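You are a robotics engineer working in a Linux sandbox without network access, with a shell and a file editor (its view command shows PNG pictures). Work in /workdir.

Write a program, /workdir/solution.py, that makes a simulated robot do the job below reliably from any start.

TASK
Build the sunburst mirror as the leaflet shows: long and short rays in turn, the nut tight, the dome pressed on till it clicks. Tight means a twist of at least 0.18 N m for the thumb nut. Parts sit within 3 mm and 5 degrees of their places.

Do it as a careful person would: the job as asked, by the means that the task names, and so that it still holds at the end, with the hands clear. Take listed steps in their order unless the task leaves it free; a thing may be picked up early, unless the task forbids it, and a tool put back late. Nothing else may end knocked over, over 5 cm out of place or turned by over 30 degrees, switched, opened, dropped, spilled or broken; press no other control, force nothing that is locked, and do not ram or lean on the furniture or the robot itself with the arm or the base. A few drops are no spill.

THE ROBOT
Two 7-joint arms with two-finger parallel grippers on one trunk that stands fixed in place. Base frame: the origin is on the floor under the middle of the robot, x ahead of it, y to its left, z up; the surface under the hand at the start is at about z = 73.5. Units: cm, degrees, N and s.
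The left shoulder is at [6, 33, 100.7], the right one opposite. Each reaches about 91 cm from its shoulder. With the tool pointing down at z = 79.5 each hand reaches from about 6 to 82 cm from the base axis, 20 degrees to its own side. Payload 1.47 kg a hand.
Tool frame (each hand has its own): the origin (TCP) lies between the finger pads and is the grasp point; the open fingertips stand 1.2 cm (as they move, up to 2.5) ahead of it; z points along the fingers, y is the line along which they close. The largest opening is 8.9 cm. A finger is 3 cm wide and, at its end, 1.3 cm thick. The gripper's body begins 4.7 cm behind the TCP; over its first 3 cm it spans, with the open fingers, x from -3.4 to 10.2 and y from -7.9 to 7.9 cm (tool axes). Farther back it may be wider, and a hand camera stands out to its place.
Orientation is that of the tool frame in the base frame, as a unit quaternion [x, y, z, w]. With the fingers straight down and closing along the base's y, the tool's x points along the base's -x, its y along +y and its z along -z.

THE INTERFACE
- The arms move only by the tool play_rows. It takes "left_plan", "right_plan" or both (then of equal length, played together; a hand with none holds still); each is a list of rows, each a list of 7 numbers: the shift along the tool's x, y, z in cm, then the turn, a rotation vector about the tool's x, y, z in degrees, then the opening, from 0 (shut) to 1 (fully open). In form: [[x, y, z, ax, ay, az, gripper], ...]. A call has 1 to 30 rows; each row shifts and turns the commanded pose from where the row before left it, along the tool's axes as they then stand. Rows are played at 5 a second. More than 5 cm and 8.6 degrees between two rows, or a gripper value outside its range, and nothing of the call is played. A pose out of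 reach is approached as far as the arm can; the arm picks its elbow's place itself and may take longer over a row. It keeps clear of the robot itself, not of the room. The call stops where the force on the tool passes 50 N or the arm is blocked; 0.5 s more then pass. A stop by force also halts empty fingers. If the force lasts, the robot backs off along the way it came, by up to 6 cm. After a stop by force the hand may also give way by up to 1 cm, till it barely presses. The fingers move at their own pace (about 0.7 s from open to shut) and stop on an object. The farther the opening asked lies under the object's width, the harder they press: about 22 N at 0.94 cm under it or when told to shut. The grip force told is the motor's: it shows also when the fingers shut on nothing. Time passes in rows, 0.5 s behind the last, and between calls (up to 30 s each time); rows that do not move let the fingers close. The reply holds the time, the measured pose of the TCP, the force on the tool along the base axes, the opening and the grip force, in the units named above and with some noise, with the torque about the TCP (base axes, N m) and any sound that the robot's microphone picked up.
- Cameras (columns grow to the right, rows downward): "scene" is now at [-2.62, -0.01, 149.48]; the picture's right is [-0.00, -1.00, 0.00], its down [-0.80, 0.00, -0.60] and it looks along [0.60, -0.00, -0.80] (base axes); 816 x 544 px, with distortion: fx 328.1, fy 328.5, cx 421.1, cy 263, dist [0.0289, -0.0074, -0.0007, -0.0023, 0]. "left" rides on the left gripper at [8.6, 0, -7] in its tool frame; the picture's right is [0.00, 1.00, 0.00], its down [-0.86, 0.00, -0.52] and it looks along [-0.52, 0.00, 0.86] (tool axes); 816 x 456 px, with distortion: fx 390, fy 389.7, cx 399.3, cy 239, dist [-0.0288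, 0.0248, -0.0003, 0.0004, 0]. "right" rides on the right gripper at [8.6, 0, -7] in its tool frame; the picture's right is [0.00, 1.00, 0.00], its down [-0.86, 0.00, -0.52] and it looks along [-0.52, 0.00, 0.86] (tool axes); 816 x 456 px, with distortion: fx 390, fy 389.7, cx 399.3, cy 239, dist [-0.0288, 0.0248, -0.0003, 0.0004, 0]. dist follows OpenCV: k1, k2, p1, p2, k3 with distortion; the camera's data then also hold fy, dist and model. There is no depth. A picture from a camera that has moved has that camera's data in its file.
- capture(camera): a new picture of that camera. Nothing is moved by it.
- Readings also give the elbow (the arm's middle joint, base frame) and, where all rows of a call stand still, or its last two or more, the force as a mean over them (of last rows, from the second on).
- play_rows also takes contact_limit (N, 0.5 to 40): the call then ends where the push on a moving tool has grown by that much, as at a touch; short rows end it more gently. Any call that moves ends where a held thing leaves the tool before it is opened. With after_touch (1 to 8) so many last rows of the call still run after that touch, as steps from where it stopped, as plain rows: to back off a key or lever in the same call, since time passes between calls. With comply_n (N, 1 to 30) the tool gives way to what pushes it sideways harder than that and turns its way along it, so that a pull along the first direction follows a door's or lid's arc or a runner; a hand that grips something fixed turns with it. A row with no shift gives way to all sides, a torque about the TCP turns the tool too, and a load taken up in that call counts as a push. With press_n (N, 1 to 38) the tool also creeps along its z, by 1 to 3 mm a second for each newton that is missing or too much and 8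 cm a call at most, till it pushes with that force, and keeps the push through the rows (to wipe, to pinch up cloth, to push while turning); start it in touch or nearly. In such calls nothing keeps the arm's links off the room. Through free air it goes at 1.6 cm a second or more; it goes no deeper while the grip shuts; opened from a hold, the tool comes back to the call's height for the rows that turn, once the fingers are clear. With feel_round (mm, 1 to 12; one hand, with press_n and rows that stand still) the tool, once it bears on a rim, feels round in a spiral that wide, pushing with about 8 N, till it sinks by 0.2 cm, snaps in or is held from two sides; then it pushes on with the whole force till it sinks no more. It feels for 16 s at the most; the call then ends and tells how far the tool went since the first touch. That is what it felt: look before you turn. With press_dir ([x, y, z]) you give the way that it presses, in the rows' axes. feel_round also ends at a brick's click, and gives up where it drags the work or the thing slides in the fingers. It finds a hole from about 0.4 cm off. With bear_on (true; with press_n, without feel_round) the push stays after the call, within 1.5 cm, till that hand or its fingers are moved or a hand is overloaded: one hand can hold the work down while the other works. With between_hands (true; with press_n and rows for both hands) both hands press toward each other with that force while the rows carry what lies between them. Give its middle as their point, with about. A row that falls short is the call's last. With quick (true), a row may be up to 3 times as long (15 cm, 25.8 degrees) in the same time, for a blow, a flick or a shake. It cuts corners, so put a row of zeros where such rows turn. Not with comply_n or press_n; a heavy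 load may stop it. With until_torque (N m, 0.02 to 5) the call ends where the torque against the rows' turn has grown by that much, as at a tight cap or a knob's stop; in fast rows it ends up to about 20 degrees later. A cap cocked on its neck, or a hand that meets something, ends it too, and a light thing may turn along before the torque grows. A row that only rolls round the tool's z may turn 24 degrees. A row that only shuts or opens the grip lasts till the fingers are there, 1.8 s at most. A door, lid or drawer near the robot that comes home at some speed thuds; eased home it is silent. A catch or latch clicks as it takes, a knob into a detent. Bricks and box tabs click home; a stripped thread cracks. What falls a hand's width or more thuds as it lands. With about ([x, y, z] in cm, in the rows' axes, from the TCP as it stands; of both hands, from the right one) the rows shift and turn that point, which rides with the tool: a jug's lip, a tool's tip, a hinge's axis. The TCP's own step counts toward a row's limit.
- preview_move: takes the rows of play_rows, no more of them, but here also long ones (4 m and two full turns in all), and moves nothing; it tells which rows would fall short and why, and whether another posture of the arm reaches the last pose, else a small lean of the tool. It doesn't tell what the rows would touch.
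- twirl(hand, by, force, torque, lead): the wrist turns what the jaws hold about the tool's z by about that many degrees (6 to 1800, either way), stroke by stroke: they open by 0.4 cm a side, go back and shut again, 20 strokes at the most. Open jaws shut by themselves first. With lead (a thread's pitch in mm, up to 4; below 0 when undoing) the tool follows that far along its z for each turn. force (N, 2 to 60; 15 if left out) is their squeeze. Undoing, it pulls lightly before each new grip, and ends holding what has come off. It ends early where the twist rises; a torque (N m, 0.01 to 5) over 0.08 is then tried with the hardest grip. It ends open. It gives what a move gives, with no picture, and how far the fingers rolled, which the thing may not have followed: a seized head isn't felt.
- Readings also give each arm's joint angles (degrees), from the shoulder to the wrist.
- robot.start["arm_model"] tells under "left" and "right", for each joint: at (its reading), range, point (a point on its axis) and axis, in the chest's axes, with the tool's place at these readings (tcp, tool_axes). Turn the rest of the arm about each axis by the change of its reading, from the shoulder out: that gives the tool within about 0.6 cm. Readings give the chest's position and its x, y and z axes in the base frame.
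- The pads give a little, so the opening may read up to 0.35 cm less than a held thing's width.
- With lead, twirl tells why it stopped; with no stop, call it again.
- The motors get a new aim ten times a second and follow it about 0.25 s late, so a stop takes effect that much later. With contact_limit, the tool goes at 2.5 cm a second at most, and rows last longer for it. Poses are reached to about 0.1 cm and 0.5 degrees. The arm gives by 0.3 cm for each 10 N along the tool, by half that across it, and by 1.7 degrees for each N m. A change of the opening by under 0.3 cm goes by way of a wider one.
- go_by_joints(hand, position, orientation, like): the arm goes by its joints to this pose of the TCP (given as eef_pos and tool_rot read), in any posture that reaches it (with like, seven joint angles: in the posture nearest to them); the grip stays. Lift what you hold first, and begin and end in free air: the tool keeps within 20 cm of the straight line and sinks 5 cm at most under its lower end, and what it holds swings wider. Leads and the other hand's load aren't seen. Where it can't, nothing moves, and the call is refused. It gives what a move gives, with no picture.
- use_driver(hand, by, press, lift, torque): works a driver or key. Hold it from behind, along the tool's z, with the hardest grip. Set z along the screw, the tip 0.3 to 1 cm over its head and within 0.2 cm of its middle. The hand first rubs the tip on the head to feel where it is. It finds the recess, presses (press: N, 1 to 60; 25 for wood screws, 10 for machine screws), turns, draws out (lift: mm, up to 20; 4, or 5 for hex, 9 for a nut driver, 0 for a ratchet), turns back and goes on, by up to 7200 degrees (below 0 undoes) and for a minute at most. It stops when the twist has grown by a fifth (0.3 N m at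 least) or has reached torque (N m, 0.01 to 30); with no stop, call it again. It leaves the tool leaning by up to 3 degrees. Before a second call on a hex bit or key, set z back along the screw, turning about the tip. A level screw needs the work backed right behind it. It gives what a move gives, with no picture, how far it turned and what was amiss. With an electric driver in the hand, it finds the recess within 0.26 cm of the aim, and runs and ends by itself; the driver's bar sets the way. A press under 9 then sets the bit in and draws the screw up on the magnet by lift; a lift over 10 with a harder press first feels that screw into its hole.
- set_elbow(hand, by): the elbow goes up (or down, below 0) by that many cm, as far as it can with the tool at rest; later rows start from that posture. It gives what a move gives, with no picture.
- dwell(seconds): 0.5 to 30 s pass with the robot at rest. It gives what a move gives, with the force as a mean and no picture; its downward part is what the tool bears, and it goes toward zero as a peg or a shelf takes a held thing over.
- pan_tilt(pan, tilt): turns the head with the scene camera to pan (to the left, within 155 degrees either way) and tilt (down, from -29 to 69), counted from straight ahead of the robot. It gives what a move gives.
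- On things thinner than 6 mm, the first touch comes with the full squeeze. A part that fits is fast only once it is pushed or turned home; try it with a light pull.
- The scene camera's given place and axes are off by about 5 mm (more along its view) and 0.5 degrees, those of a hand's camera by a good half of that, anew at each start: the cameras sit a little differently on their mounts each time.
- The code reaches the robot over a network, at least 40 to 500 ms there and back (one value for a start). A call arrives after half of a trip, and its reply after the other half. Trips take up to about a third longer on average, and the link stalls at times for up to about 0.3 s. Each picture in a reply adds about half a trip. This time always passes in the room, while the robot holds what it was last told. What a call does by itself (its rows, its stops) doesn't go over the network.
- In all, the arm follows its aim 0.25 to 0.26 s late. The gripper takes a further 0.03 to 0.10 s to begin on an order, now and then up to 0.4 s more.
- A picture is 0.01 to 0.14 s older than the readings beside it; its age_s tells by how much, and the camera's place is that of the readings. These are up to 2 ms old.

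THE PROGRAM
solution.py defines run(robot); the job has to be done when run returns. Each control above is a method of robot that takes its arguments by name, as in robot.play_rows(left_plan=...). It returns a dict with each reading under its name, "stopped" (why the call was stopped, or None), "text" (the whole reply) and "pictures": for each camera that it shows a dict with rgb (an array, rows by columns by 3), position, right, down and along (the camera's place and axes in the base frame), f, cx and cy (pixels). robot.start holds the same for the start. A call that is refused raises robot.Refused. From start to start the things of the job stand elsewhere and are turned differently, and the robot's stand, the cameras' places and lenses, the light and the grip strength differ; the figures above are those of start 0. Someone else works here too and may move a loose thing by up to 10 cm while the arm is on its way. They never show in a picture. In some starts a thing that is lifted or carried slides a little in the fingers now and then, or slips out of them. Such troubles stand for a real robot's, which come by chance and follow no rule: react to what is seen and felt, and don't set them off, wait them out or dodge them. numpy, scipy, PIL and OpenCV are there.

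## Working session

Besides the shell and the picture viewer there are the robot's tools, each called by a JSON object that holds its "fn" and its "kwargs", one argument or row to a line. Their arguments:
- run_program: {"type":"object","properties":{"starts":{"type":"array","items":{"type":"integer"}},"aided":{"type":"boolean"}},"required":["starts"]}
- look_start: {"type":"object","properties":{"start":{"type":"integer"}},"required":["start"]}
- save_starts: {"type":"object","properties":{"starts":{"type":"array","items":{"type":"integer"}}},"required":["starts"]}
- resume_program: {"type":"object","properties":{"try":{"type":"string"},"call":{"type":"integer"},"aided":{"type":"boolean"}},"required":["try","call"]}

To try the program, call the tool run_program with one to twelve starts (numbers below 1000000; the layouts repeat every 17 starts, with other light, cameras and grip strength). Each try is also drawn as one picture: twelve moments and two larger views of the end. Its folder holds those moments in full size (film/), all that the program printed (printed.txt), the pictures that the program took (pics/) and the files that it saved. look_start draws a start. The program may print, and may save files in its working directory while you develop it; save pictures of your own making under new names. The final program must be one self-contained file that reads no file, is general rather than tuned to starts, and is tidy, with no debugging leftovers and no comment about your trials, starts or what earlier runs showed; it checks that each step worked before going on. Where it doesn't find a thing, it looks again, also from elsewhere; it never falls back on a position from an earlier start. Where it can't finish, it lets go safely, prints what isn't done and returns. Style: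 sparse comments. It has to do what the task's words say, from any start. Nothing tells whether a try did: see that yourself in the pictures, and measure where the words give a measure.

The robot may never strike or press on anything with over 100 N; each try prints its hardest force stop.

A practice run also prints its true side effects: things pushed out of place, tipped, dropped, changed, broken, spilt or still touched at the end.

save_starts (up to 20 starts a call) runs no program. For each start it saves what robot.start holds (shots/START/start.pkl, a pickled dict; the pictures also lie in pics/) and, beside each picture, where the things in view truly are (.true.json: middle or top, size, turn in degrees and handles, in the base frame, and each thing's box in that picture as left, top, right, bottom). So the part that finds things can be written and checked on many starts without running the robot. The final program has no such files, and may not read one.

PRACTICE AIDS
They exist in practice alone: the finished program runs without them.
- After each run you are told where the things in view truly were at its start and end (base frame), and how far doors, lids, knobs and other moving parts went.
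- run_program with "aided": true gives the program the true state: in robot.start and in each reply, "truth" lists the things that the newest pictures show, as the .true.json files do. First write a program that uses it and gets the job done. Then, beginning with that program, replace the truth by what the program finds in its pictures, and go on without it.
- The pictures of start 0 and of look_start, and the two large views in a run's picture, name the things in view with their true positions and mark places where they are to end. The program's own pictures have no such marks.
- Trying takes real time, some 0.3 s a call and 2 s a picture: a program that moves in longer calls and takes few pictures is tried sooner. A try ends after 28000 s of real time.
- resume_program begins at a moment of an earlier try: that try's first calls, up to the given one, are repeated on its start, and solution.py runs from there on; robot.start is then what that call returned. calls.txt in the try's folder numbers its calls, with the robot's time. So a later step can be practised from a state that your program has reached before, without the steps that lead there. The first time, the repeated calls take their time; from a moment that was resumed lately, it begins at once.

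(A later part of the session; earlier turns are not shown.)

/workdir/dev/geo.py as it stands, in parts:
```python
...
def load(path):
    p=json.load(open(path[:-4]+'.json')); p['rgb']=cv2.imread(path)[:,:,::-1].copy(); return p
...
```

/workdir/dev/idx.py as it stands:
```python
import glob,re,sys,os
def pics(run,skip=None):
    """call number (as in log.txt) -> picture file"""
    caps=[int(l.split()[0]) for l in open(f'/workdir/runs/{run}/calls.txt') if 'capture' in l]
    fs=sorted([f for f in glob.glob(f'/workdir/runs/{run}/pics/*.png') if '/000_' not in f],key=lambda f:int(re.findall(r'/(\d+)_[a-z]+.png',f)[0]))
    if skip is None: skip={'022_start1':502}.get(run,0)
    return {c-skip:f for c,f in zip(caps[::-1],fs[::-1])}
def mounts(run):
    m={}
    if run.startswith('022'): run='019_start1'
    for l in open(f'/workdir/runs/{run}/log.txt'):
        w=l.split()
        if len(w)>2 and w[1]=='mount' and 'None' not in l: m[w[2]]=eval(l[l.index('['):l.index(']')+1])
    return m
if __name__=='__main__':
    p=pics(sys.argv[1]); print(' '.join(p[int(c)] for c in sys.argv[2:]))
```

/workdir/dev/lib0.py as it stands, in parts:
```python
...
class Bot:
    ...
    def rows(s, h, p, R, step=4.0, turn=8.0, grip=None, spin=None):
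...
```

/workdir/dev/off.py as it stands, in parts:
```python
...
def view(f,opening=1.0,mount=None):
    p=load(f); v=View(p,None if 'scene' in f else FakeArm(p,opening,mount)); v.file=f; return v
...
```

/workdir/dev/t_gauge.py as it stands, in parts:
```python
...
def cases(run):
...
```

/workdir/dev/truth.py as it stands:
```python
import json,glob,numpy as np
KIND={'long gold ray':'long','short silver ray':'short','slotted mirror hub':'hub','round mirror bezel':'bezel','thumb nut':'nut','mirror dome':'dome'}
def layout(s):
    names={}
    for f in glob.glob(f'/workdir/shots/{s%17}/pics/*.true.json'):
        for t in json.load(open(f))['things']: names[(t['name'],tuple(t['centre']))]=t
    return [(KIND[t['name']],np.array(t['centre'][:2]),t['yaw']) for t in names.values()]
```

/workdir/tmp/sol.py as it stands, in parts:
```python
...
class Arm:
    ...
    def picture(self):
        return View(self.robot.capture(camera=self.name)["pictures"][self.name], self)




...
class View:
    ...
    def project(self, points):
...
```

{"fn": "run_program", "kwargs": {
  "starts": [2,8,11,12,14,15,7,0],
  "aided": true
}}

```text
start 2: the program ran to its end; ended at 1575 s after 725 calls; force stops 0; side effects: none; picture: runs/025_start2/film.png
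truly, at the start (base frame, cm): slotted mirror hub middle [50.1, 0.9, 74.9], turned 168.0 degrees; long gold ray middle [34.4, -3.4, 74.2], turned -134.0 degrees; short silver ray middle [66.3, -3.2, 74.2], turned -14.0 degrees; long gold ray middle [37.5, 39.7, 74.2], turned 75.0 degrees; short silver ray middle [62.1, -14.4, 74.2], turned -86.0 degrees; long gold ray middle [41.6, 23.1, 74.2], turned -91.0 degrees; short silver ray middle [32.5, -40.6, 74.2], turned -152.0 degrees; long gold ray middle [70.3, 4.9, 74.2], turned -22.0 degrees; short silver ray middle [54.3, -17.1, 74.2], turned 106.0 degrees; long gold ray middle [66.3, 15.4, 74.2], turned -32.0 degrees; short silver ray middle [46.2, -27.5, 74.2], turned -162.0 degrees; long gold ray middle [37.1, 8.2, 74.2], turned 52.0 degrees; short silver ray middle [61.8, -28.5, 74.2], turned -63.0 degrees; round mirror bezel middle [53.0, 34.2, 74.2], turned -12.0 degrees; thumb nut middle [46.3, -44.5, 74.1], turned -173.0 degrees; mirror dome middle [42.7, -18.5, 74.6], turned 147.0 degrees
truly, at the end (base frame, cm): slotted mirror hub middle [50.1, 0.9, 74.9], turned 168.0 degrees; long gold ray middle [41.9, -1.7, 74.2], turned -162.0 degrees; short silver ray middle [56.2, 20.7, 74.2], turned -132.0 degrees; long gold ray middle [37.5, 39.7, 74.2], turned 75.0 degrees; short silver ray middle [56.3, -4.8, 74.3], turned -179.0 degrees; long gold ray middle [45.5, 22.6, 74.2], turned 54.0 degrees; short silver ray middle [32.5, -40.6, 74.2], turned -152.0 degrees; long gold ray middle [62.0, 6.2, 74.5], turned -143.0 degrees; short silver ray middle [55.6, -19.5, 74.2], turned 76.0 degrees; long gold ray middle [57.5, 1.5, 75.4], turned 108.0 degrees; short silver ray middle [55.2, 5.5, 74.2], turned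 -59.0 degrees; long gold ray middle [50.1, 21.8, 74.5], turned -130.0 degrees; short silver ray middle [61.8, -28.5, 74.2], turned -63.0 degrees; round mirror bezel middle [65.7, 18.8, 74.2], turned -14.0 degrees; thumb nut middle [50.0, -19.1, 74.1], turned -100.0 degrees; mirror dome middle [62.5, -0.2, 74.6], turned -158.0 degrees

start 8: the program ran to its end; ended at 1184 s after 508 calls; force stops 0; side effects: none; picture: runs/025_start8/film.png
truly, at the start (base frame, cm): slotted mirror hub middle [44.0, 3.0, 74.9], turned -90.0 degrees; long gold ray middle [42.3, 17.0, 74.2], turned -67.0 degrees; short silver ray middle [39.2, -8.9, 74.2], turned -3.0 degrees; long gold ray middle [37.7, 43.8, 74.2], turned -63.0 degrees; short silver ray middle [34.5, -41.2, 74.2], turned 45.0 degrees; long gold ray middle [34.8, 26.8, 74.2], turned 170.0 degrees; short silver ray middle [44.9, -34.5, 74.2], turned -10.0 degrees; long gold ray middle [57.0, 19.6, 74.2], turned -176.0 degrees; short silver ray middle [55.5, -37.6, 74.2], turned -15.0 degrees; long gold ray middle [31.9, 9.8, 74.2], turned 140.0 degrees; short silver ray middle [48.2, -13.8, 74.2], turned 9.0 degrees; long gold ray middle [57.1, -5.6, 74.2], turned 89.0 degrees; short silver ray middle [38.1, -25.5, 74.2], turned 12.0 degrees; round mirror bezel middle [60.1, 31.0, 74.2], turned 14.0 degrees; thumb nut middle [33.4, -15.2, 74.1], turned 115.0 degrees; mirror dome middle [47.7, -23.7, 74.6], turned -14.0 degrees
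truly, at the end (base frame, cm): slotted mirror hub middle [44.0, 3.0, 74.9], turned -90.0 degrees; long gold ray middle [41.0, -11.6, 74.2], turned -176.0 degrees; short silver ray middle [39.1, -8.9, 74.2], turned -2.0 degrees; long gold ray middle [37.7, 43.8, 74.2], turned -63.0 degrees; short silver ray middle [36.6, -0.3, 74.9], turned 134.0 degrees; long gold ray middle [41.8, 2.4, 76.2], turned 54.0 degrees; short silver ray middle [32.4, 0.9, 74.2], turned -31.0 degrees; long gold ray middle [43.0, -4.7, 74.5], turned 179.0 degrees; short silver ray middle [55.5, -37.6, 74.2], turned -15.0 degrees; long gold ray middle [47.8, 3.9, 75.4], turned -26.0 degrees; short silver ray middle [47.0, 11.1, 74.2], turned -158.0 degrees; long gold ray middle [37.6, 7.4, 74.2], turned 44.0 degrees; round mirror bezel middle [34.0, 24.0, 74.2], turned 95.0 degrees; thumb nut middle [33.1, -15.0, 74.1], turned 116.0 degrees; mirror dome middle [44.2, -17.9, 74.6], turned 48.0 degrees; black mirror tile middle [32.8, -49.8, 74.2], turned 80.0 degrees

start 11: the program ran to its end; ended at 1508 s after 628 calls; force stops 0; side effects: none; picture: runs/025_start11/film.png
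truly, at the start (base frame, cm): slotted mirror hub middle [42.5, 7.8, 74.9], turned -108.0 degrees; long gold ray middle [52.9, 44.2, 74.2], turned 95.0 degrees; short silver ray middle [44.6, -27.7, 74.2], turned 73.0 degrees; long gold ray middle [54.9, 20.2, 74.2], turned -24.0 degrees; short silver ray middle [57.9, -16.9, 74.2], turned -27.0 degrees; long gold ray middle [53.6, 2.7, 74.2], turned 77.0 degrees; short silver ray middle [39.5, -20.6, 74.2], turned -177.0 degrees; long gold ray middle [41.3, 27.3, 74.2], turned 68.0 degrees; short silver ray middle [40.9, -7.2, 74.2], turned 151.0 degrees; long gold ray middle [67.4, 26.7, 74.2], turned 45.0 degrees; short silver ray middle [60.2, -37.3, 74.2], turned -56.0 degrees; long gold ray middle [62.7, 46.7, 74.2], turned -102.0 degrees; short silver ray middle [36.8, -29.4, 74.2], turned -48.0 degrees; round mirror bezel middle [40.7, 41.6, 74.2], turned 159.0 degrees; thumb nut middle [64.1, -27.4, 74.1], turned 122.0 degrees; mirror dome middle [61.9, 7.6, 74.6], turned -82.0 degrees
truly, at the end (base frame, cm): slotted mirror hub middle [42.5, 7.8, 74.9], turned -109.0 degrees; long gold ray middle [52.9, 44.2, 74.2], turned 95.0 degrees; short silver ray middle [55.4, 0.7, 74.2], turned -38.0 degrees; long gold ray middle [47.7, 13.8, 74.2], turned -23.0 degrees; short silver ray middle [57.4, -42.1, 74.2], turned 100.0 degrees; long gold ray middle [36.8, 14.2, 74.2], turned 132.0 degrees; short silver ray middle [45.4, 0.4, 74.2], turned -134.0 degrees; long gold ray middle [38.1, -11.0, 74.2], turned 6.0 degrees; short silver ray middle [45.8, 5.9, 76.8], turned -164.0 degrees; long gold ray middle [57.9, -9.8, 74.2], turned -96.0 degrees; short silver ray middle [59.5, -37.6, 74.2], turned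 -55.0 degrees; long gold ray middle [62.7, 46.7, 74.2], turned -102.0 degrees; short silver ray middle [36.8, -29.4, 74.2], turned -48.0 degrees; round mirror bezel middle [43.3, 6.9, 76.7], turned -169.0 degrees; thumb nut middle [61.8, -37.3, 74.8], turned 35.0 degrees; mirror dome middle [51.1, -8.3, 74.6], turned 125.0 degrees

start 12: the program ran to its end; ended at 1522 s after 695 calls; force stops 0; side effects: none; picture: runs/025_start12/film.png
truly, at the start (base frame, cm): slotted mirror hub middle [50.9, 9.5, 74.9], turned -88.0 degrees; long gold ray middle [47.9, 21.1, 74.2], turned -26.0 degrees; short silver ray middle [55.4, 0.6, 74.2], turned -5.0 degrees; long gold ray middle [41.5, 8.2, 74.2], turned -83.0 degrees; short silver ray middle [44.3, -5.3, 74.2], turned 7.0 degrees; long gold ray middle [44.5, 30.5, 74.2], turned -164.0 degrees; short silver ray middle [64.2, -3.1, 74.2], turned 98.0 degrees; long gold ray middle [70.0, 24.7, 74.2], turned 119.0 degrees; short silver ray middle [53.6, -20.1, 74.2], turned -87.0 degrees; long gold ray middle [60.5, 27.2, 74.2], turned 129.0 degrees; short silver ray middle [62.0, 12.0, 74.2], turned 93.0 degrees; long gold ray middle [69.3, 37.7, 74.2], turned -79.0 degrees; short silver ray middle [61.6, -13.2, 74.2], turned -93.0 degrees; round mirror bezel middle [49.5, 43.0, 74.2], turned 23.0 degrees; thumb nut middle [64.1, -25.5, 74.1], turned -129.0 degrees; mirror dome middle [48.1, -29.4, 74.6], turned -67.0 degrees
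truly, at the end (base frame, cm): slotted mirror hub middle [50.8, 9.8, 74.9], turned -88.0 degrees; long gold ray middle [50.6, 18.3, 74.2], turned 92.0 degrees; short silver ray middle [64.9, -32.8, 74.3], turned -135.0 degrees; long gold ray middle [43.6, 5.2, 74.2], turned -147.0 degrees; short silver ray middle [44.3, -5.3, 74.2], turned 7.0 degrees; long gold ray middle [43.3, 13.7, 74.2], turned 153.0 degrees; short silver ray middle [64.2, -3.1, 74.2], turned 98.0 degrees; long gold ray middle [44.4, -14.9, 74.2], turned -64.0 degrees; short silver ray middle [53.7, -20.1, 74.2], turned -91.0 degrees; long gold ray middle [58.3, 5.6, 74.2], turned -30.0 degrees; short silver ray middle [50.1, -12.6, 74.2], turned -98.0 degrees; long gold ray middle [59.4, 11.8, 74.2], turned 94.0 degrees; short silver ray middle [61.6, -13.2, 74.2], turned -93.0 degrees; round mirror bezel middle [49.5, 43.0, 74.2], turned 23.0 degrees; thumb nut middle [64.1, -25.5, 74.1], turned -129.0 degrees; mirror dome middle [62.0, 18.5, 74.6], turned 166.0 degrees

start 14: the program ran to its end; ended at 1584 s after 675 calls; force stops 0; side effects: none; picture: runs/025_start14/film.png
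truly, at the start (base frame, cm): slotted mirror hub middle [36.7, 9.8, 74.9], turned -12.0 degrees; long gold ray middle [38.5, 26.5, 74.2], turned -140.0 degrees; short silver ray middle [38.4, -3.1, 74.2], turned 20.0 degrees; long gold ray middle [60.2, 14.5, 74.2], turned 25.0 degrees; short silver ray middle [39.5, -16.8, 74.2], turned 85.0 degrees; long gold ray middle [29.7, 33.2, 74.2], turned 91.0 degrees; short silver ray middle [55.9, -6.9, 74.2], turned -15.0 degrees; long gold ray middle [49.0, 16.7, 74.2], turned -73.0 degrees; short silver ray middle [49.9, 7.8, 74.2], turned -16.0 degrees; long gold ray middle [67.6, 36.0, 74.2], turned 174.0 degrees; short silver ray middle [58.0, -29.1, 74.2], turned 36.0 degrees; long gold ray middle [64.3, 25.2, 74.2], turned 87.0 degrees; short silver ray middle [43.8, -28.8, 74.2], turned 160.0 degrees; round mirror bezel middle [39.0, 46.0, 74.2], turned 91.0 degrees; thumb nut middle [47.2, -1.5, 74.1], turned -59.0 degrees; mirror dome middle [32.5, -18.6, 74.6], turned -4.0 degrees
truly, at the end (base frame, cm): slotted mirror hub middle [39.3, 8.9, 74.9], turned -13.0 degrees; long gold ray middle [36.8, 17.1, 74.2], turned 108.0 degrees; short silver ray middle [48.4, -12.7, 74.3], turned -112.0 degrees; long gold ray middle [65.5, 15.4, 74.2], turned 27.0 degrees; short silver ray middle [51.9, -20.6, 74.3], turned -99.0 degrees; long gold ray middle [31.0, 10.8, 74.2], turned 167.0 degrees; short silver ray middle [40.0, -2.4, 74.3], turned -111.0 degrees; long gold ray middle [45.2, 15.1, 74.2], turned 47.0 degrees; short silver ray middle [31.4, 14.7, 74.2], turned -53.0 degrees; long gold ray middle [33.5, 2.6, 74.2], turned -133.0 degrees; short silver ray middle [58.0, -29.1, 74.2], turned 36.0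 degrees; long gold ray middle [47.6, 6.9, 74.2], turned -14.0 degrees; short silver ray middle [43.8, -28.8, 74.2], turned 160.0 degrees; round mirror bezel middle [39.0, 46.0, 74.2], turned 91.0 degrees; thumb nut middle [34.1, 26.9, 74.1], turned -103.0 degrees; mirror dome middle [32.5, -18.6, 74.6], turned -4.0 degrees

start 15: the program ran to its end; ended at 1544 s after 721 calls; force stops 0; side effects: none; picture: runs/025_start15/film.png
truly, at the start (base frame, cm): slotted mirror hub middle [56.0, 1.8, 74.9], turned 166.0 degrees; long gold ray middle [53.9, 17.4, 74.2], turned -45.0 degrees; short silver ray middle [39.2, -7.0, 74.2], turned -82.0 degrees; long gold ray middle [48.9, 25.9, 74.2], turned -10.0 degrees; short silver ray middle [68.5, -33.0, 74.2], turned 37.0 degrees; long gold ray middle [47.9, 50.1, 74.2], turned -48.0 degrees; short silver ray middle [52.7, -15.4, 74.2], turned -109.0 degrees; long gold ray middle [72.2, 14.1, 74.2], turned -95.0 degrees; short silver ray middle [63.4, -24.3, 74.2], turned 75.0 degrees; long gold ray middle [46.1, 33.5, 74.2], turned 156.0 degrees; short silver ray middle [67.2, -7.1, 74.2], turned 91.0 degrees; long gold ray middle [42.6, 9.9, 74.2], turned 46.0 degrees; short silver ray middle [46.0, -25.4, 74.2], turned -87.0 degrees; round mirror bezel middle [65.8, 40.5, 74.2], turned -43.0 degrees; thumb nut middle [56.2, -32.3, 74.1], turned -167.0 degrees; mirror dome middle [49.1, -34.7, 74.6], turned 150.0 degrees
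truly, at the end (base frame, cm): slotted mirror hub middle [56.1, 1.8, 74.9], turned 166.0 degrees; long gold ray middle [57.0, -21.1, 74.2], turned -106.0 degrees; short silver ray middle [42.5, -12.2, 74.2], turned -80.0 degrees; long gold ray middle [46.4, -18.9, 74.2], turned 70.0 degrees; short silver ray middle [68.5, -33.0, 74.2], turned 37.0 degrees; long gold ray middle [47.9, 50.1, 74.2], turned -48.0 degrees; short silver ray middle [52.3, -14.9, 74.2], turned -111.0 degrees; long gold ray middle [57.6, 9.0, 74.2], turned -9.0 degrees; short silver ray middle [47.0, 36.9, 74.9], turned -138.0 degrees; long gold ray middle [46.0, 33.5, 74.2], turned 156.0 degrees; short silver ray middle [53.5, -20.0, 74.3], turned 77.0 degrees; long gold ray middle [63.4, -3.5, 74.2], turned 72.0 degrees; short silver ray middle [60.7, -42.4, 74.2], turned -102.0 degrees; round mirror bezel middle [48.7, -31.9, 74.2], turned -118.0 degrees; thumb nut middle [54.8, -14.5, 74.8], turned -124.0 degrees; mirror dome middle [40.3, -13.6, 75.5], turned 29.0 degrees

start 7: the program ran to its end; ended at 1523 s after 705 calls; force stops 0; side effects: none; picture: runs/025_start7/film.png
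truly, at the start (base frame, cm): slotted mirror hub middle [44.4, 19.3, 74.9], turned 94.0 degrees; long gold ray middle [52.8, 60.9, 74.2], turned -169.0 degrees; short silver ray middle [56.4, 20.6, 74.2], turned -53.0 degrees; long gold ray middle [35.3, 34.1, 74.2], turned 18.0 degrees; short silver ray middle [37.5, -22.0, 74.2], turned -118.0 degrees; long gold ray middle [32.1, 23.7, 74.2], turned 74.0 degrees; short silver ray middle [30.1, -17.5, 74.2], turned 74.0 degrees; long gold ray middle [55.6, 32.3, 74.2], turned -125.0 degrees; short silver ray middle [42.3, 0.3, 74.2], turned -171.0 degrees; long gold ray middle [53.2, 44.7, 74.2], turned 7.0 degrees; short silver ray middle [37.9, 6.5, 74.2], turned -2.0 degrees; long gold ray middle [51.3, 50.9, 74.2], turned 173.0 degrees; short silver ray middle [55.4, -10.3, 74.2], turned 112.0 degrees; round mirror bezel middle [35.5, 53.6, 74.2], turned 103.0 degrees; thumb nut middle [50.6, -25.9, 74.1], turned -155.0 degrees; mirror dome middle [55.1, 5.5, 74.6], turned 111.0 degrees
truly, at the end (base frame, cm): slotted mirror hub middle [42.1, 15.0, 74.9], turned 92.0 degrees; long gold ray middle [58.6, 31.4, 74.2], turned -66.0 degrees; short silver ray middle [50.3, 33.3, 74.2], turned -61.0 degrees; long gold ray middle [49.3, 19.6, 74.2], turned 33.0 degrees; short silver ray middle [37.5, -22.0, 74.2], turned -118.0 degrees; long gold ray middle [34.5, 18.9, 74.2], turned 153.0 degrees; short silver ray middle [30.1, -17.5, 74.2], turned 74.0 degrees; long gold ray middle [41.7, 23.5, 74.2], turned 94.0 degrees; short silver ray middle [51.5, -2.7, 74.2], turned -154.0 degrees; long gold ray middle [44.1, -8.0, 74.5], turned -55.0 degrees; short silver ray middle [46.5, -21.6, 74.2], turned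 -106.0 degrees; long gold ray middle [34.9, 10.3, 74.2], turned -147.0 degrees; short silver ray middle [55.4, -10.3, 74.2], turned 112.0 degrees; round mirror bezel middle [35.5, 53.6, 74.2], turned 103.0 degrees; thumb nut middle [35.9, -3.1, 74.1], turned -50.0 degrees; mirror dome middle [55.1, 5.5, 74.6], turned 111.0 degrees

start 0: the program ran to its end; ended at 1556 s after 667 calls; force stops 0; side effects: none; picture: runs/025_start0/film.png
truly, at the start (base frame, cm): slotted mirror hub middle [55.0, 2.2, 74.9], turned -81.0 degrees; long gold ray middle [59.9, 13.8, 74.2], turned 8.0 degrees; short silver ray middle [43.7, -17.4, 74.2], turned -112.0 degrees; long gold ray middle [47.8, 22.3, 74.2], turned 136.0 degrees; short silver ray middle [43.8, -36.8, 74.2], turned 32.0 degrees; long gold ray middle [46.8, 32.3, 74.2], turned -11.0 degrees; short silver ray middle [36.2, -27.4, 74.2], turned 90.0 degrees; long gold ray middle [56.2, 34.9, 74.2], turned -89.0 degrees; short silver ray middle [44.8, 0.7, 74.2], turned 69.0 degrees; long gold ray middle [69.7, 6.4, 74.2], turned 170.0 degrees; short silver ray middle [38.4, 2.8, 74.2], turned -68.0 degrees; long gold ray middle [76.0, 22.9, 74.2], turned -171.0 degrees; short silver ray middle [52.1, -31.9, 74.2], turned -98.0 degrees; round mirror bezel middle [70.4, 40.8, 74.2], turned -119.0 degrees; thumb nut middle [49.3, -8.6, 74.1], turned 120.0 degrees; mirror dome middle [53.0, -20.8, 74.6], turned 110.0 degrees
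truly, at the end (base frame, cm): slotted mirror hub middle [49.8, 5.6, 74.9], turned -81.0 degrees; long gold ray middle [43.1, 24.1, 74.2], turned 46.0 degrees; short silver ray middle [41.5, -14.3, 74.2], turned 68.0 degrees; long gold ray middle [48.4, 14.1, 74.2], turned 100.0 degrees; short silver ray middle [43.8, -36.8, 74.2], turned 32.0 degrees; long gold ray middle [46.8, 32.3, 74.2], turned -11.0 degrees; short silver ray middle [36.2, -27.4, 74.2], turned 90.0 degrees; long gold ray middle [56.2, 34.9, 74.2], turned -88.0 degrees; short silver ray middle [47.9, 36.6, 74.2], turned -161.0 degrees; long gold ray middle [53.0, 31.9, 74.5], turned 104.0 degrees; short silver ray middle [44.1, -1.4, 74.2], turned -7.0 degrees; long gold ray middle [56.7, 7.0, 74.2], turned 84.0 degrees; short silver ray middle [52.1, -31.9, 74.2], turned -98.0 degrees; round mirror bezel middle [66.0, 32.0, 74.2], turned -1.0 degrees; thumb nut middle [49.3, -8.6, 74.1], turned 120.0 degrees; mirror dome middle [63.0, 20.9, 74.6], turned 79.0 degrees
```

```bash
cd /workdir/runs; for s in 0 2 7 8 11 12 14 15; do echo "== $s"; grep -E "CASE|TROUBLE|NOGRIP|Traceback|Error| tip " 025_start$s/log.txt | sed -E 's/CASE //; s/ tilt / t/' | cut -c1-105; done
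```

```text
== 0
  66 TROUBLE the left arm was stopped in row 8 (left hand): the held thing left the tool; the commanded p
 174 0 drop2.5 long [53.0, 31.8, 74.5] t90 [73.5, 75.6] [-2.37, -5.48]
 174 NOGRIP <long 53.03 31.68 106.0 z0.00 s1.50>
 199 1 drop0.2 short [44.1, -1.4, 74.2] t0 [73.5, 74.9] [-2.09, -1.56]
 223 2 drop3.5 long [55.8, 30.8, 76.0] t13 [74.1, 77.8] [5.53, -5.13]
 249 3 put long [61.2, 28.6, 74.2] t0 [73.5, 74.9] [0.2, -0.4]
 275 4 drop3.5 short [48.9, 10.0, 75.6] t0 [74.9, 76.3] [2.02, -8.23]
 304 5 put short [44.1, 24.0, 74.2] t0 [73.5, 74.9] [1.1, 1.0]
 309 TROUBLE no room for the fingers round the nut right [47.1, -9.8, 83.0] o4.38 long[53.0,31.8,74.5]106
 336 6 drop2.5 long [47.0, 10.5, 75.4] t8 [74.0, 76.9] [1.87, 2.11]
 362 7 put long [61.0, 25.0, 74.2] t0 [73.5, 74.9] [0.0, 0.0]
 383 8 drop2.5 short [36.5, 6.8, 74.3] t90 [73.5, 75.2] [-5.62, 2.26]
 394 TROUBLE the left arm was stopped in row 26 (left hand): the held thing left the tool; the commanded 
 408 9 trouble short [61.3, 4.8, 74.2] t0 [73.5, 74.9] [-1.21, -3.8]
 431 10 drop3.5 long [56.8, 7.1, 74.2] t180 [73.5, 74.9] [4.64, 6.78]
 455 11 drop1.0 short [47.9, 36.6, 74.2] t180 [73.5, 74.9] [1.89, 1.81]
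 480 12 drop0.2 dome [53.2, 4.2, 76.0] t2 [74.7, 77.2] [0.9, -0.35]
 509 13 put dome [63.0, 20.9, 74.6] t0 [73.5, 75.8] [0.0, -0.1]
 531 14 drop0.2 long [53.6, 10.2, 75.3] t12 [73.5, 77.1] [0.97, 1.08]
 557 15 put long [43.1, 24.1, 74.2] t0 [73.5, 74.9] [0.1, 0.1]
 584 16 drop3.5 short [45.4, -0.8, 75.6] t0 [74.9, 76.3] [3.17, -4.51]
 613 17 put short [41.5, -14.3, 74.2] t0 [73.5, 74.9] [-0.5, -1.3]
 639 18 drop2.5 bezel [57.2, 6.5, 75.6] t0 [74.9, 76.3] [3.09, 3.97]
 667 19 put bezel [66.0, 32.0, 74.2] t0 [73.5, 74.9] [0.0, 0.0]
== 2
 104 0 drop2.5 long [47.6, -1.1, 75.9] t75 [74.7, 77.1] [-2.73, 3.17]
 133 1 put long [49.0, 21.9, 74.5] t90 [73.5, 75.6] [0.0, -0.1]
 144 tip <long 50.00 22.00 -129.0 z0.00 s0.00> [0.03, -0.06, -0.01] [0.6, 0.5, 0.2] | true [-0.52, 0.4] z
 161 2 tipped long [49.9, 21.8, 74.5] t90 [73.5, 75.6] [-0.1, -0.2]
 172 tip <long 50.00 22.00 -129.0 z0.00 s0.00> [0.09, -0.09, 0.01] [-0.1, -0.4, 0.5] | true [-0.42, 0.4] 
 189 3 tipped long [50.1, 21.8, 74.5] t90 [73.5, 75.6] [0.1, -0.2]
 217 4 drop3.5 short [53.8, -1.5, 75.4] t180 [74.7, 76.1] [6.93, -6.89]
 246 5 put short [55.9, 21.0, 74.2] t180 [73.5, 74.9] [0.9, 1.0]
 268 6 drop2.5 long [45.0, 13.2, 74.5] t90 [73.5, 75.6] [1.12, 7.75]
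 278 tip <long 62.00 6.00 -140.7 z0.00 s0.00> [0.17, -0.12, -0.02] [-0.1, 0.3, 0.5] | true [-0.2, 0.48] z
 294 7 tipped long [62.1, 5.9, 74.5] t90 [73.5, 75.6] [0.1, -0.1]
 305 tip <long 62.00 6.00 -140.7 z0.00 s0.00> [0.03, -0.16, 0.01] [-0.1, -0.6, 1.2] | true [-0.4, 0.38] z
 322 8 tipped long [61.9, 5.8, 74.5] t90 [73.5, 75.6] [-0.1, -0.2]
 330 tip <long 62.00 6.00 -140.7 z0.00 s0.00> [0.09, -0.04, -0.06] [-0.3, -0.3, -0.1] | true [-0.3, 0.58]
 347 9 tipped long [61.9, 6.0, 74.5] t90 [73.5, 75.6] [-0.1, 0.0]
 372 10 drop3.5 short [45.8, -41.6, 74.9] t18 [73.0, 76.8] [0.99, 8.9]
 398 11 put short [42.1, -40.7, 74.2] t0 [73.5, 74.9] [-0.9, -0.7]
 419 12 drop1.0 nut [44.3, -18.5, 76.3] t14 [75.3, 77.3] [-0.64, -1.69]
 443 13 put nut [50.0, -19.1, 74.1] t0 [73.5, 74.7] [0.0, -0.1]
 470 14 drop1.0 long [53.6, 34.6, 75.4] t3 [74.5, 76.4] [1.22, -1.61]
 494 15 put long [62.0, 38.1, 74.2] t0 [73.5, 74.9] [0.0, 0.1]
 521 16 drop1.0 short [56.1, -4.2, 74.3] t90 [73.5, 75.2] [7.56, -3.62]
 521 NOGRIP <short 54.71 -4.50 -168.0 z0.00 s1.50>
 546 17 drop2.5 long [45.5, 22.6, 74.2] t180 [73.5, 74.9] [-5.09, 6.02]
 573 18 drop0.2 short [55.2, 5.6, 74.2] t0 [73.5, 74.9] [4.33, 4.15]
 599 19 drop0.2 dome [62.5, -0.2, 74.6] t180 [73.5, 75.8] [6.52, 2.63]
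 624 20 drop3.5 long [45.5, 22.6, 74.2] t180 [73.5, 74.9] [-11.97, 24.22]
 648 21 drop2.5 short [53.0, -0.9, 75.4] t0 [74.7, 76.1] [0.33, -4.81]
 674 22 put short [55.6, -19.5, 74.2] t0 [73.5, 74.9] [-0.4, -1.5]
 699 23 drop1.0 bezel [58.3, 19.9, 75.3] t12 [73.1, 77.5] [2.82, -0.02]
 725 24 put bezel [65.7, 18.8, 74.2] t0 [73.5, 74.9] [-0.3, -0.2]
== 7
 259 0 drop0.2 long [37.8, 1.8, 74.9] t90 [73.3, 76.5] [-2.32, 1.61]
 286 1 put long [45.1, -6.0, 74.5] t90 [73.5, 75.6] [0.1, 0.0]
 299 tip <long 44.00 -8.00 -162.2 z0.00 s0.00> [0.14, 0.17, 0.53] [0.9, 0.1, 0.1] | true [-0.08, 0.94] z 
 315 2 tipped long [43.8, -7.5, 74.5] t90 [73.5, 75.6] [-0.2, 0.5]
 325 tip <long 44.00 -8.00 -56.7 z0.00 s0.00> [0.09, 0.08, 0.12] [-0.3, 0.9, 0.7] | true [-0.37, -0.2] z 
 342 3 tipped long [44.3, -7.9, 74.5] t90 [73.5, 75.6] [0.3, 0.1]
 367 4 drop0.2 short [43.8, 12.5, 75.4] t180 [74.7, 76.1] [-0.94, 1.04]
 393 5 put short [51.4, -2.5, 74.2] t180 [73.5, 74.9] [1.4, 0.5]
 416 6 drop2.5 long [46.2, 21.3, 75.4] t3 [74.5, 76.4] [1.64, 4.14]
 441 7 put long [42.9, 37.2, 74.2] t0 [73.5, 74.9] [-0.1, 0.2]
 468 8 drop2.5 short [49.6, -25.9, 75.4] t0 [74.7, 76.2] [-5.12, 2.1]
 493 9 put short [46.5, -21.6, 74.2] t0 [73.5, 74.9] [0.5, 1.4]
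 517 10 drop3.5 nut [45.9, 13.0, 75.3] t0 [74.7, 75.9] [3.14, -6.24]
 544 11 put nut [35.9, -3.1, 74.1] t0 [73.5, 74.7] [-0.1, -0.1]
 566 12 drop2.5 long [45.7, -5.2, 75.9] t114 [72.7, 79.2] [4.68, 4.53]
 594 13 put long [41.0, -12.4, 74.5] t90 [73.5, 75.6] [0.0, -0.4]
 607 tip <long 60.00 32.00 -66.1 z0.00 s0.00> [0.15, -0.13, -0.07] [-0.4, -0.4, 0.4] | true [-0.45, -0.49
 624 14 tipped long [60.2, 31.8, 74.5] t90 [73.5, 75.6] [0.2, -0.2]
 637 tip <long 60.00 32.00 -66.1 z0.00 s0.00> [0.05, 0.09, -0.02] [-0.4, -0.1, 0.3] | true [-0.65, -0.09]
 654 15 tipped long [58.6, 31.4, 74.2] t180 [73.5, 74.9] [-1.4, -0.6]
 679 16 drop0.2 short [45.0, 13.4, 75.4] t0 [74.7, 76.1] [0.33, 1.93]
 705 17 put short [50.3, 33.3, 74.2] t0 [73.5, 74.9] [-0.7, 1.3]
== 8
  83 0 drop1.0 long [41.0, -11.6, 74.2] t0 [73.5, 74.9] [0.01, -1.01]
 110 1 drop3.5 short [47.0, 11.1, 74.2] t0 [73.5, 74.9] [5.49, -4.34]
 134 2 drop3.5 long [37.8, 7.2, 74.2] t0 [73.5, 74.9] [-0.34, 1.29]
 159 3 drop3.5 short [46.2, 2.3, 76.2] t47 [74.2, 78.2] [-6.3, -4.35]
 168 TROUBLE the fingers missed the short left [47.7, 1.9, 78.2] o3.15 hub[44.0,3.0,74.9]-90.0;short[46.2
 181 4 trouble short [46.2, 2.3, 76.2] t45 [74.2, 78.2] [-1.44, 0.42]
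 193 TROUBLE the right arm was stopped in row 5 (right hand): the held thing left the tool; the commanded
 206 5 trouble nut [33.1, -15.0, 74.1] t0 [73.5, 74.7] [-0.05, 0.23]
 231 6 drop3.5 long [47.8, 4.0, 75.4] t0 [74.7, 76.1] [-1.67, 3.25]
 231 NOGRIP <long 47.69 4.05 -24.0 z1.20 s1.50>
 255 7 drop0.2 short [40.9, 0.5, 75.8] t22 [73.7, 77.9] [-3.82, -2.16]
 281 8 put short [48.7, -16.8, 74.2] t0 [73.5, 74.9] [0.7, -0.8]
 305 9 drop0.2 long [42.1, 3.2, 76.5] t40 [73.7, 79.3] [-0.7, 0.47]
 305 NOGRIP <long 42.01 3.11 46.0 z2.30 s1.50>
 331 10 drop3.5 short [38.8, 1.6, 76.2] t33 [73.5, 78.9] [0.82, -5.62]
 331 NOGRIP <short 37.46 2.09 160.0 z2.00 s1.50>
 355 11 drop1.0 dome [45.0, -3.2, 75.5] t19 [73.3, 77.7] [0.86, -4.19]
 382 12 put dome [44.2, -17.9, 74.6] t0 [73.5, 75.8] [0.2, 0.1]
 405 13 drop0.2 long [43.0, -4.7, 74.5] t90 [73.5, 75.6] [1.64, -2.96]
 405 NOGRIP <long 43.12 -4.70 179.0 z0.00 s1.50>
 431 14 drop3.5 short [32.5, 1.0, 74.2] t0 [73.5, 74.9] [-6.79, -5.95]
 457 15 drop0.2 bezel [37.1, 7.2, 75.6] t0 [74.9, 76.3] [-0.24, 0.35]
 486 16 put bezel [34.0, 24.0, 74.2] t0 [73.5, 74.9] [0.0, 0.0]
 496 TROUBLE the long is not where it was right [26.5, -30.2, 92.4] o3.98 short[36.5,-0.2,74.9]136.0;long
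 507 TROUBLE the fingers met something above the short left [33.6, -0.0, 77.9] o2.18 short[36.6,-0.3,74.9
== 11
 104 0 drop1.0 long [47.7, 13.8, 74.2] t0 [73.5, 74.9] [5.72, 7.09]
 127 1 drop2.5 short [41.9, 39.8, 74.9] t5 [73.9, 76.0] [1.13, -5.19]
 127 NOGRIP <short 40.52 40.14 166.0 z0.70 s1.50>
 151 2 drop3.5 long [47.3, 7.3, 75.5] t1 [74.6, 76.3] [3.61, 6.45]
 178 3 put long [58.0, 19.2, 74.2] t0 [73.5, 74.9] [0.0, 0.2]
 202 4 drop2.5 short [58.8, -38.3, 75.2] t24 [73.0, 77.4] [-5.82, 2.2]
 228 5 put short [57.4, -42.1, 74.2] t0 [73.5, 74.9] [0.4, -1.1]
 250 6 drop2.5 nut [61.8, -37.3, 74.8] t32 [73.5, 76.1] [1.01, 4.38]
 250 NOGRIP <nut 61.80 -37.30 35.0 z0.70 s1.50>
 274 7 drop2.5 long [33.8, 5.4, 74.7] t170 [73.1, 76.3] [-1.77, -2.65]
 300 8 put long [38.1, -11.0, 74.2] t180 [73.5, 74.9] [0.1, 0.0]
 326 9 drop0.2 short [38.2, 3.7, 75.2] t24 [73.3, 77.1] [-0.8, -0.03]
 354 10 put short [48.9, -12.2, 74.2] t0 [73.5, 74.9] [0.9, -1.2]
 377 11 drop1.0 long [46.1, 0.8, 74.9] t160 [73.2, 76.7] [-1.41, -2.03]
 404 12 put long [39.2, -10.9, 74.2] t180 [73.5, 74.9] [0.2, 0.1]
 428 13 drop1.0 short [45.4, 0.5, 74.2] t0 [73.5, 74.9] [1.27, -4.09]
 456 14 drop0.2 dome [51.1, -8.2, 74.6] t180 [73.5, 75.8] [5.98, -7.12]
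 480 15 drop3.5 long [37.8, 6.9, 75.4] t180 [74.7, 76.1] [-3.09, -4.42]
 509 16 put long [38.1, -11.0, 74.2] t180 [73.5, 74.9] [0.1, 0.0]
 532 17 drop0.2 short [55.4, 0.7, 74.2] t0 [73.5, 74.9] [2.93, 7.23]
 557 18 drop0.2 bezel [44.1, 6.7, 76.5] t17 [73.9, 79.2] [0.37, 0.87]
 565 TROUBLE the bezel is not in the fingers left [44.0, 6.8, 82.5] o7.14 hub[42.5,7.8,74.9]-109.0;short[
 579 19 trouble bezel [43.3, 7.0, 76.7] t17 [73.9, 79.5] [-0.86, 0.26]
 600 20 drop2.5 long [43.9, 9.9, 78.1] t20 [76.6, 79.6] [2.24, 4.86]
 628 21 put long [57.9, -9.8, 74.2] t0 [73.5, 74.9] [-0.1, 0.2]
== 12
 192 0 drop1.0 long [51.9, 7.8, 75.9] t87 [74.6, 77.1] [2.56, 0.18]
 218 1 put long [45.8, -10.1, 74.5] t90 [73.5, 75.6] [-0.2, -0.1]
 230 tip <long 46.00 -14.00 -64.6 z0.00 s0.00> [-0.12, -0.1, 2.43] [-0.7, -1.0, -0.2] | true [4.35, 1.91]
 247 2 tipped long [50.4, -12.2, 74.5] t90 [73.5, 75.6] [4.4, 1.8]
 260 tip <long 46.00 -14.00 -64.6 z0.00 s0.00> [-0.2, -0.07, -0.01] [-0.2, 0.9, -0.1] | true [-0.75, -0.3
 277 3 tipped long [44.4, -14.9, 74.2] t180 [73.5, 74.9] [-1.6, -0.9]
 303 4 drop1.0 short [46.0, -10.7, 74.2] t0 [73.5, 74.9] [1.72, -3.41]
 326 5 drop2.5 long [49.3, 9.9, 75.5] t3 [74.6, 76.4] [1.34, 4.14]
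 351 6 put long [42.1, 27.2, 74.2] t0 [73.5, 74.9] [0.1, 0.2]
 376 7 drop2.5 short [50.8, 5.4, 75.5] t90 [74.7, 76.4] [-2.92, -6.57]
 401 8 put short [53.3, -8.4, 74.3] t90 [73.5, 75.2] [1.3, 0.6]
 414 tip <short 64.00 -34.00 -136.0 z0.00 s0.00> [0.1, -0.08, -0.17] [0.8, -0.5, 0.3] | true [-0.44, 0.53
 431 9 tipped short [64.8, -32.8, 74.3] t90 [73.5, 75.2] [0.8, 1.2]
 439 tip <short 64.00 -34.00 -136.0 z0.00 s0.00> [0.14, -0.1, -0.28] [-1.0, 0.5, 0.2] | true [-0.43, 0.51
 456 10 tipped short [64.9, -32.8, 74.3] t90 [73.5, 75.2] [0.9, 1.2]
 460 TROUBLE no room for the fingers round the nut right [62.6, -23.6, 83.2] o4.4 nut[64.1,-25.5,74.1]-12
 485 11 drop0.2 long [55.4, -2.0, 74.2] t0 [73.5, 74.9] [0.39, -7.37]
 511 12 drop0.2 short [46.2, 8.0, 75.5] t7 [74.4, 76.7] [-0.84, 1.65]
 539 13 put short [51.3, -8.6, 74.2] t0 [73.5, 74.9] [1.3, 0.4]
 565 14 drop2.5 long [48.6, 13.4, 75.6] t0 [74.9, 76.3] [0.72, -4.5]
 592 15 put long [42.0, 27.1, 74.2] t0 [73.5, 74.9] [0.0, 0.1]
 618 16 drop2.5 short [51.5, -19.5, 74.8] t10 [73.5, 76.2] [-3.56, 4.02]
 645 17 put short [50.1, -12.6, 74.2] t0 [73.5, 74.9] [0.1, 1.4]
 668 18 drop1.0 dome [62.0, 18.5, 74.6] t180 [73.5, 75.8] [8.24, 0.7]
 695 19 drop3.5 long [59.4, 11.8, 74.2] t180 [73.5, 74.9] [5.56, 6.74]
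== 14
  82 TROUBLE the long is not where it was
 158 TROUBLE the fingers met something above the long
 289 0 drop2.5 short [41.2, 5.5, 75.5] t90 [74.7, 76.4] [3.55, -7.29]
 318 1 put short [46.3, -9.7, 74.3] t90 [73.5, 75.2] [1.3, -0.7]
 328 tip <short 48.00 -14.00 -110.7 z0.00 s0.00> [0.01, -0.02, -0.19] [-1.5, 0.1, 0.3] | true [-0.79, 0.2
 345 2 tipped short [48.5, -12.7, 74.3] t90 [73.5, 75.2] [0.5, 1.3]
 356 tip <short 48.00 -14.00 -110.7 z0.00 s0.00> [-0.02, -0.08, -0.24] [-0.1, 0.0, -0.2] | true [-0.91, 0
 373 3 tipped short [48.4, -12.7, 74.3] t90 [73.5, 75.2] [0.4, 1.3]
 397 4 drop2.5 short [33.3, 13.7, 74.8] t17 [73.0, 76.5] [2.57, -0.16]
 397 NOGRIP <short 34.10 12.52 -56.0 z0.60 s1.50>
 424 5 drop0.2 nut [35.3, 11.6, 75.3] t180 [74.7, 76.0] [-2.66, 1.68]
 451 6 put nut [34.1, 26.9, 74.1] t180 [73.5, 74.7] [0.1, -0.1]
 476 7 drop0.2 short [35.5, 4.7, 75.7] t90 [74.9, 76.6] [-3.75, -2.95]
 505 8 put short [33.5, -9.1, 74.3] t90 [73.5, 75.2] [-1.5, -0.1]
 518 tip <short 40.00 -4.00 -94.5 z0.00 s0.00> [0.14, 0.04, -0.2] [0.1, 0.1, 0.2] | true [-0.8, 0.08] z 7
 534 9 tipped short [39.5, -2.5, 74.3] t90 [73.5, 75.2] [-0.5, 1.5]
 548 tip <short 40.00 -4.00 -112.4 z0.00 s0.00> [-0.0, 0.02, -0.26] [1.2, 0.0, 0.4] | true [-0.83, 0.38] 
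 564 10 tipped short [40.0, -2.4, 74.3] t90 [73.5, 75.2] [0.0, 1.6]
 589 11 drop1.0 short [45.4, -18.6, 74.3] t90 [73.5, 75.2] [-3.22, -5.41]
 602 tip <short 52.00 -22.00 -101.6 z0.00 s0.00> [0.04, 0.02, -0.18] [0.5, 0.3, -0.2] | true [-0.9, 0.21]
 619 12 tipped short [51.9, -20.5, 74.3] t90 [73.5, 75.2] [-0.1, 1.5]
 630 tip <short 52.00 -22.00 -101.6 z0.00 s0.00> [0.18, -0.05, -0.24] [0.5, 0.3, 0.1] | true [-0.8, 0.11]
 647 13 tipped short [51.7, -20.5, 74.3] t90 [73.5, 75.2] [-0.3, 1.5]
 658 tip <short 52.00 -22.00 -101.6 z0.00 s0.00> [0.24, -0.07, -0.23] [0.0, -0.9, -0.1] | true [-0.7, 0.1
 675 14 tipped short [51.9, -20.6, 74.3] t90 [73.5, 75.2] [-0.1, 1.4]
== 15
  82 0 drop2.5 long [57.4, -3.2, 75.5] t14 [73.5, 77.5] [-2.31, 2.6]
 107 1 put long [57.0, -21.1, 74.2] t0 [73.5, 74.9] [0.0, -0.1]
 130 2 drop0.2 short [53.6, -19.8, 74.3] t90 [73.5, 75.2] [-2.52, 0.04]
 130 NOGRIP <short 53.90 -18.41 78.0 z0.00 s1.50>
 156 3 drop3.5 long [57.6, 9.0, 74.2] t0 [73.5, 74.9] [6.05, -1.35]
 165 TROUBLE the fingers met something above the short left [39.3, -8.4, 77.2] o3.07 short[42.4,-12.0,74.
 192 4 drop0.2 nut [54.8, -14.5, 74.8] t30 [73.2, 76.4] [1.32, 1.46]
 192 NOGRIP <nut 54.80 -14.50 -124.0 z0.70 s1.50>
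 214 5 drop1.0 long [51.2, 3.6, 75.4] t180 [74.7, 76.1] [-5.96, 1.51]
 242 6 put long [42.9, 14.9, 74.2] t180 [73.5, 74.9] [-0.1, -0.1]
 268 7 drop1.0 short [49.2, -41.2, 74.3] t90 [73.5, 75.2] [-0.27, -3.45]
 280 tip <short 58.00 -40.00 -72.6 z0.00 s0.00> [-0.09, -0.0, -0.14] [-0.1, -0.8, 0.1] | true [-0.98, -0.
 297 8 tipped short [57.0, -38.7, 74.3] t90 [73.5, 75.2] [-1.0, 1.3]
 309 tip <short 60.00 -44.00 -101.5 z0.00 s0.00> [-0.15, 0.1, -0.2] [-0.7, -0.4, 0.7] | true [-0.97, 0.2]
 325 9 tipped short [59.7, -42.5, 74.3] t90 [73.5, 75.2] [-0.3, 1.5]
 337 tip <short 60.00 -44.00 -101.5 z0.00 s0.00> [-0.34, 0.09, -0.09] [-0.1, 0.7, -0.4] | true [-1.3, 0.3
 353 10 tipped short [60.7, -42.4, 74.2] t180 [73.5, 74.9] [0.7, 1.6]
 380 11 drop2.5 long [62.7, 5.9, 75.0] t9 [73.5, 76.6] [-1.15, 4.28]
 405 12 put long [62.7, 23.0, 74.2] t0 [73.5, 74.9] [-0.3, 0.0]
 432 13 drop0.2 short [61.0, 3.4, 75.4] t0 [74.7, 76.1] [1.04, -1.22]
 460 14 put short [55.0, 22.1, 74.2] t0 [73.5, 74.9] [1.0, 1.1]
 485 15 drop3.5 dome [57.4, 0.4, 76.7] t22 [74.5, 78.9] [2.75, -6.69]
 513 16 put dome [40.6, -13.4, 75.6] t22 [73.3, 77.9] [-1.4, -0.4]
 539 17 put dome [42.2, -13.0, 76.0] t0 [74.9, 77.2] [0.2, 0.0]
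 562 18 put dome [40.3, -13.6, 75.5] t21 [73.2, 77.8] [-1.7, -0.6]
 588 19 drop3.5 long [52.4, -3.7, 75.2] t169 [73.5, 76.9] [-1.47, 1.1]
 614 20 put long [46.4, -18.9, 74.2] t180 [73.5, 74.9] [0.4, 0.1]
 640 21 drop3.5 short [47.0, 36.9, 74.9] t17 [73.0, 76.7] [1.97, -0.81]
 640 NOGRIP <short 45.94 35.95 -138.0 z0.70 s1.50>
 665 22 drop1.0 bezel [52.6, -2.9, 75.3] t13 [73.0, 77.6] [-0.65, 1.94]
 695 23 put bezel [48.7, -31.9, 74.2] t0 [73.5, 74.9] [-0.3, 0.1]
 721 24 drop1.0 long [63.4, -3.5, 74.2] t180 [73.5, 74.9] [5.64, -4.24]
```

```bash
cd /workdir/dev; cat > cases.py <<'E'
from off import *
import idx
KIND={'long gold ray': 'long', 'short silver ray': 'short', 'slotted mirror hub': 'hub', 'round mirror bezel': 'bezel', 'thumb nut': 'nut', 'mirror dome': 'dome'}
def load_cases(starts=(0,2,7,8,11,12,14,15),run='025'):
    out=[]
    for s in starts:
        p=idx.pics(f'{run}_start{s}')
        for i,c in enumerate(pickle.load(open(f'../runs/{run}_start{s}/cases.pkl','rb'))):
            c['id']=f'{s}.{i}'; c['files']=[p[k] for k in c['calls']]; out.append(c)
    return out
def views_of(c): return [view(f,1.0,c['mount']) for f in c['files']]
def crop(v,p,r=8,size=240):
    u=v.project(p); s=390*r/np.linalg.norm(p-v.position)
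    M=np.array([[size/2/s,0,size/2-u[0]*size/2/s],[0,size/2/s,size/2-u[1]*size/2/s]])
    return M
if __name__=='__main__':
    C={c['id']:c for c in load_cases()}; rows=[]
    for k in sys.argv[2:]:
        c=C[k]; row=[]
        for v in views_of(c):
            im=cv2.warpAffine(v.picture['rgb'][:,:,::-1].copy(),crop(v,np.array(c['mine']['centre']),size=300),(300,300),flags=cv2.INTER_CUBIC)
            row.append(im)
        row+=[np.zeros((300,300,3),np.uint8)]*(5-len(row))
        cv2.putText(row[0],f"{k} {c['kind']} t{c['mine']['tilt']}",(3,15),0,.55,(0,0,255),2); rows.append(np.hstack(row))
    cv2.imwrite(sys.argv[1],np.vstack(rows))
E
python3 cases.py ../tmp/a.png 2.0 2.4 12.7 12.5 11.15; python3 -c "
from cases import *
C=load_cases(); print(len(C)); print(C[0]['mine'])"
```

```text
162
{'name': 'long gold ray', 'centre': [53.0, 31.8, 74.5], 'size': [10.9, 2.1, 1.4], 'yaw': 106.0, 'tilt': 90, 'foot_top_z': [73.5, 75.6]}
```

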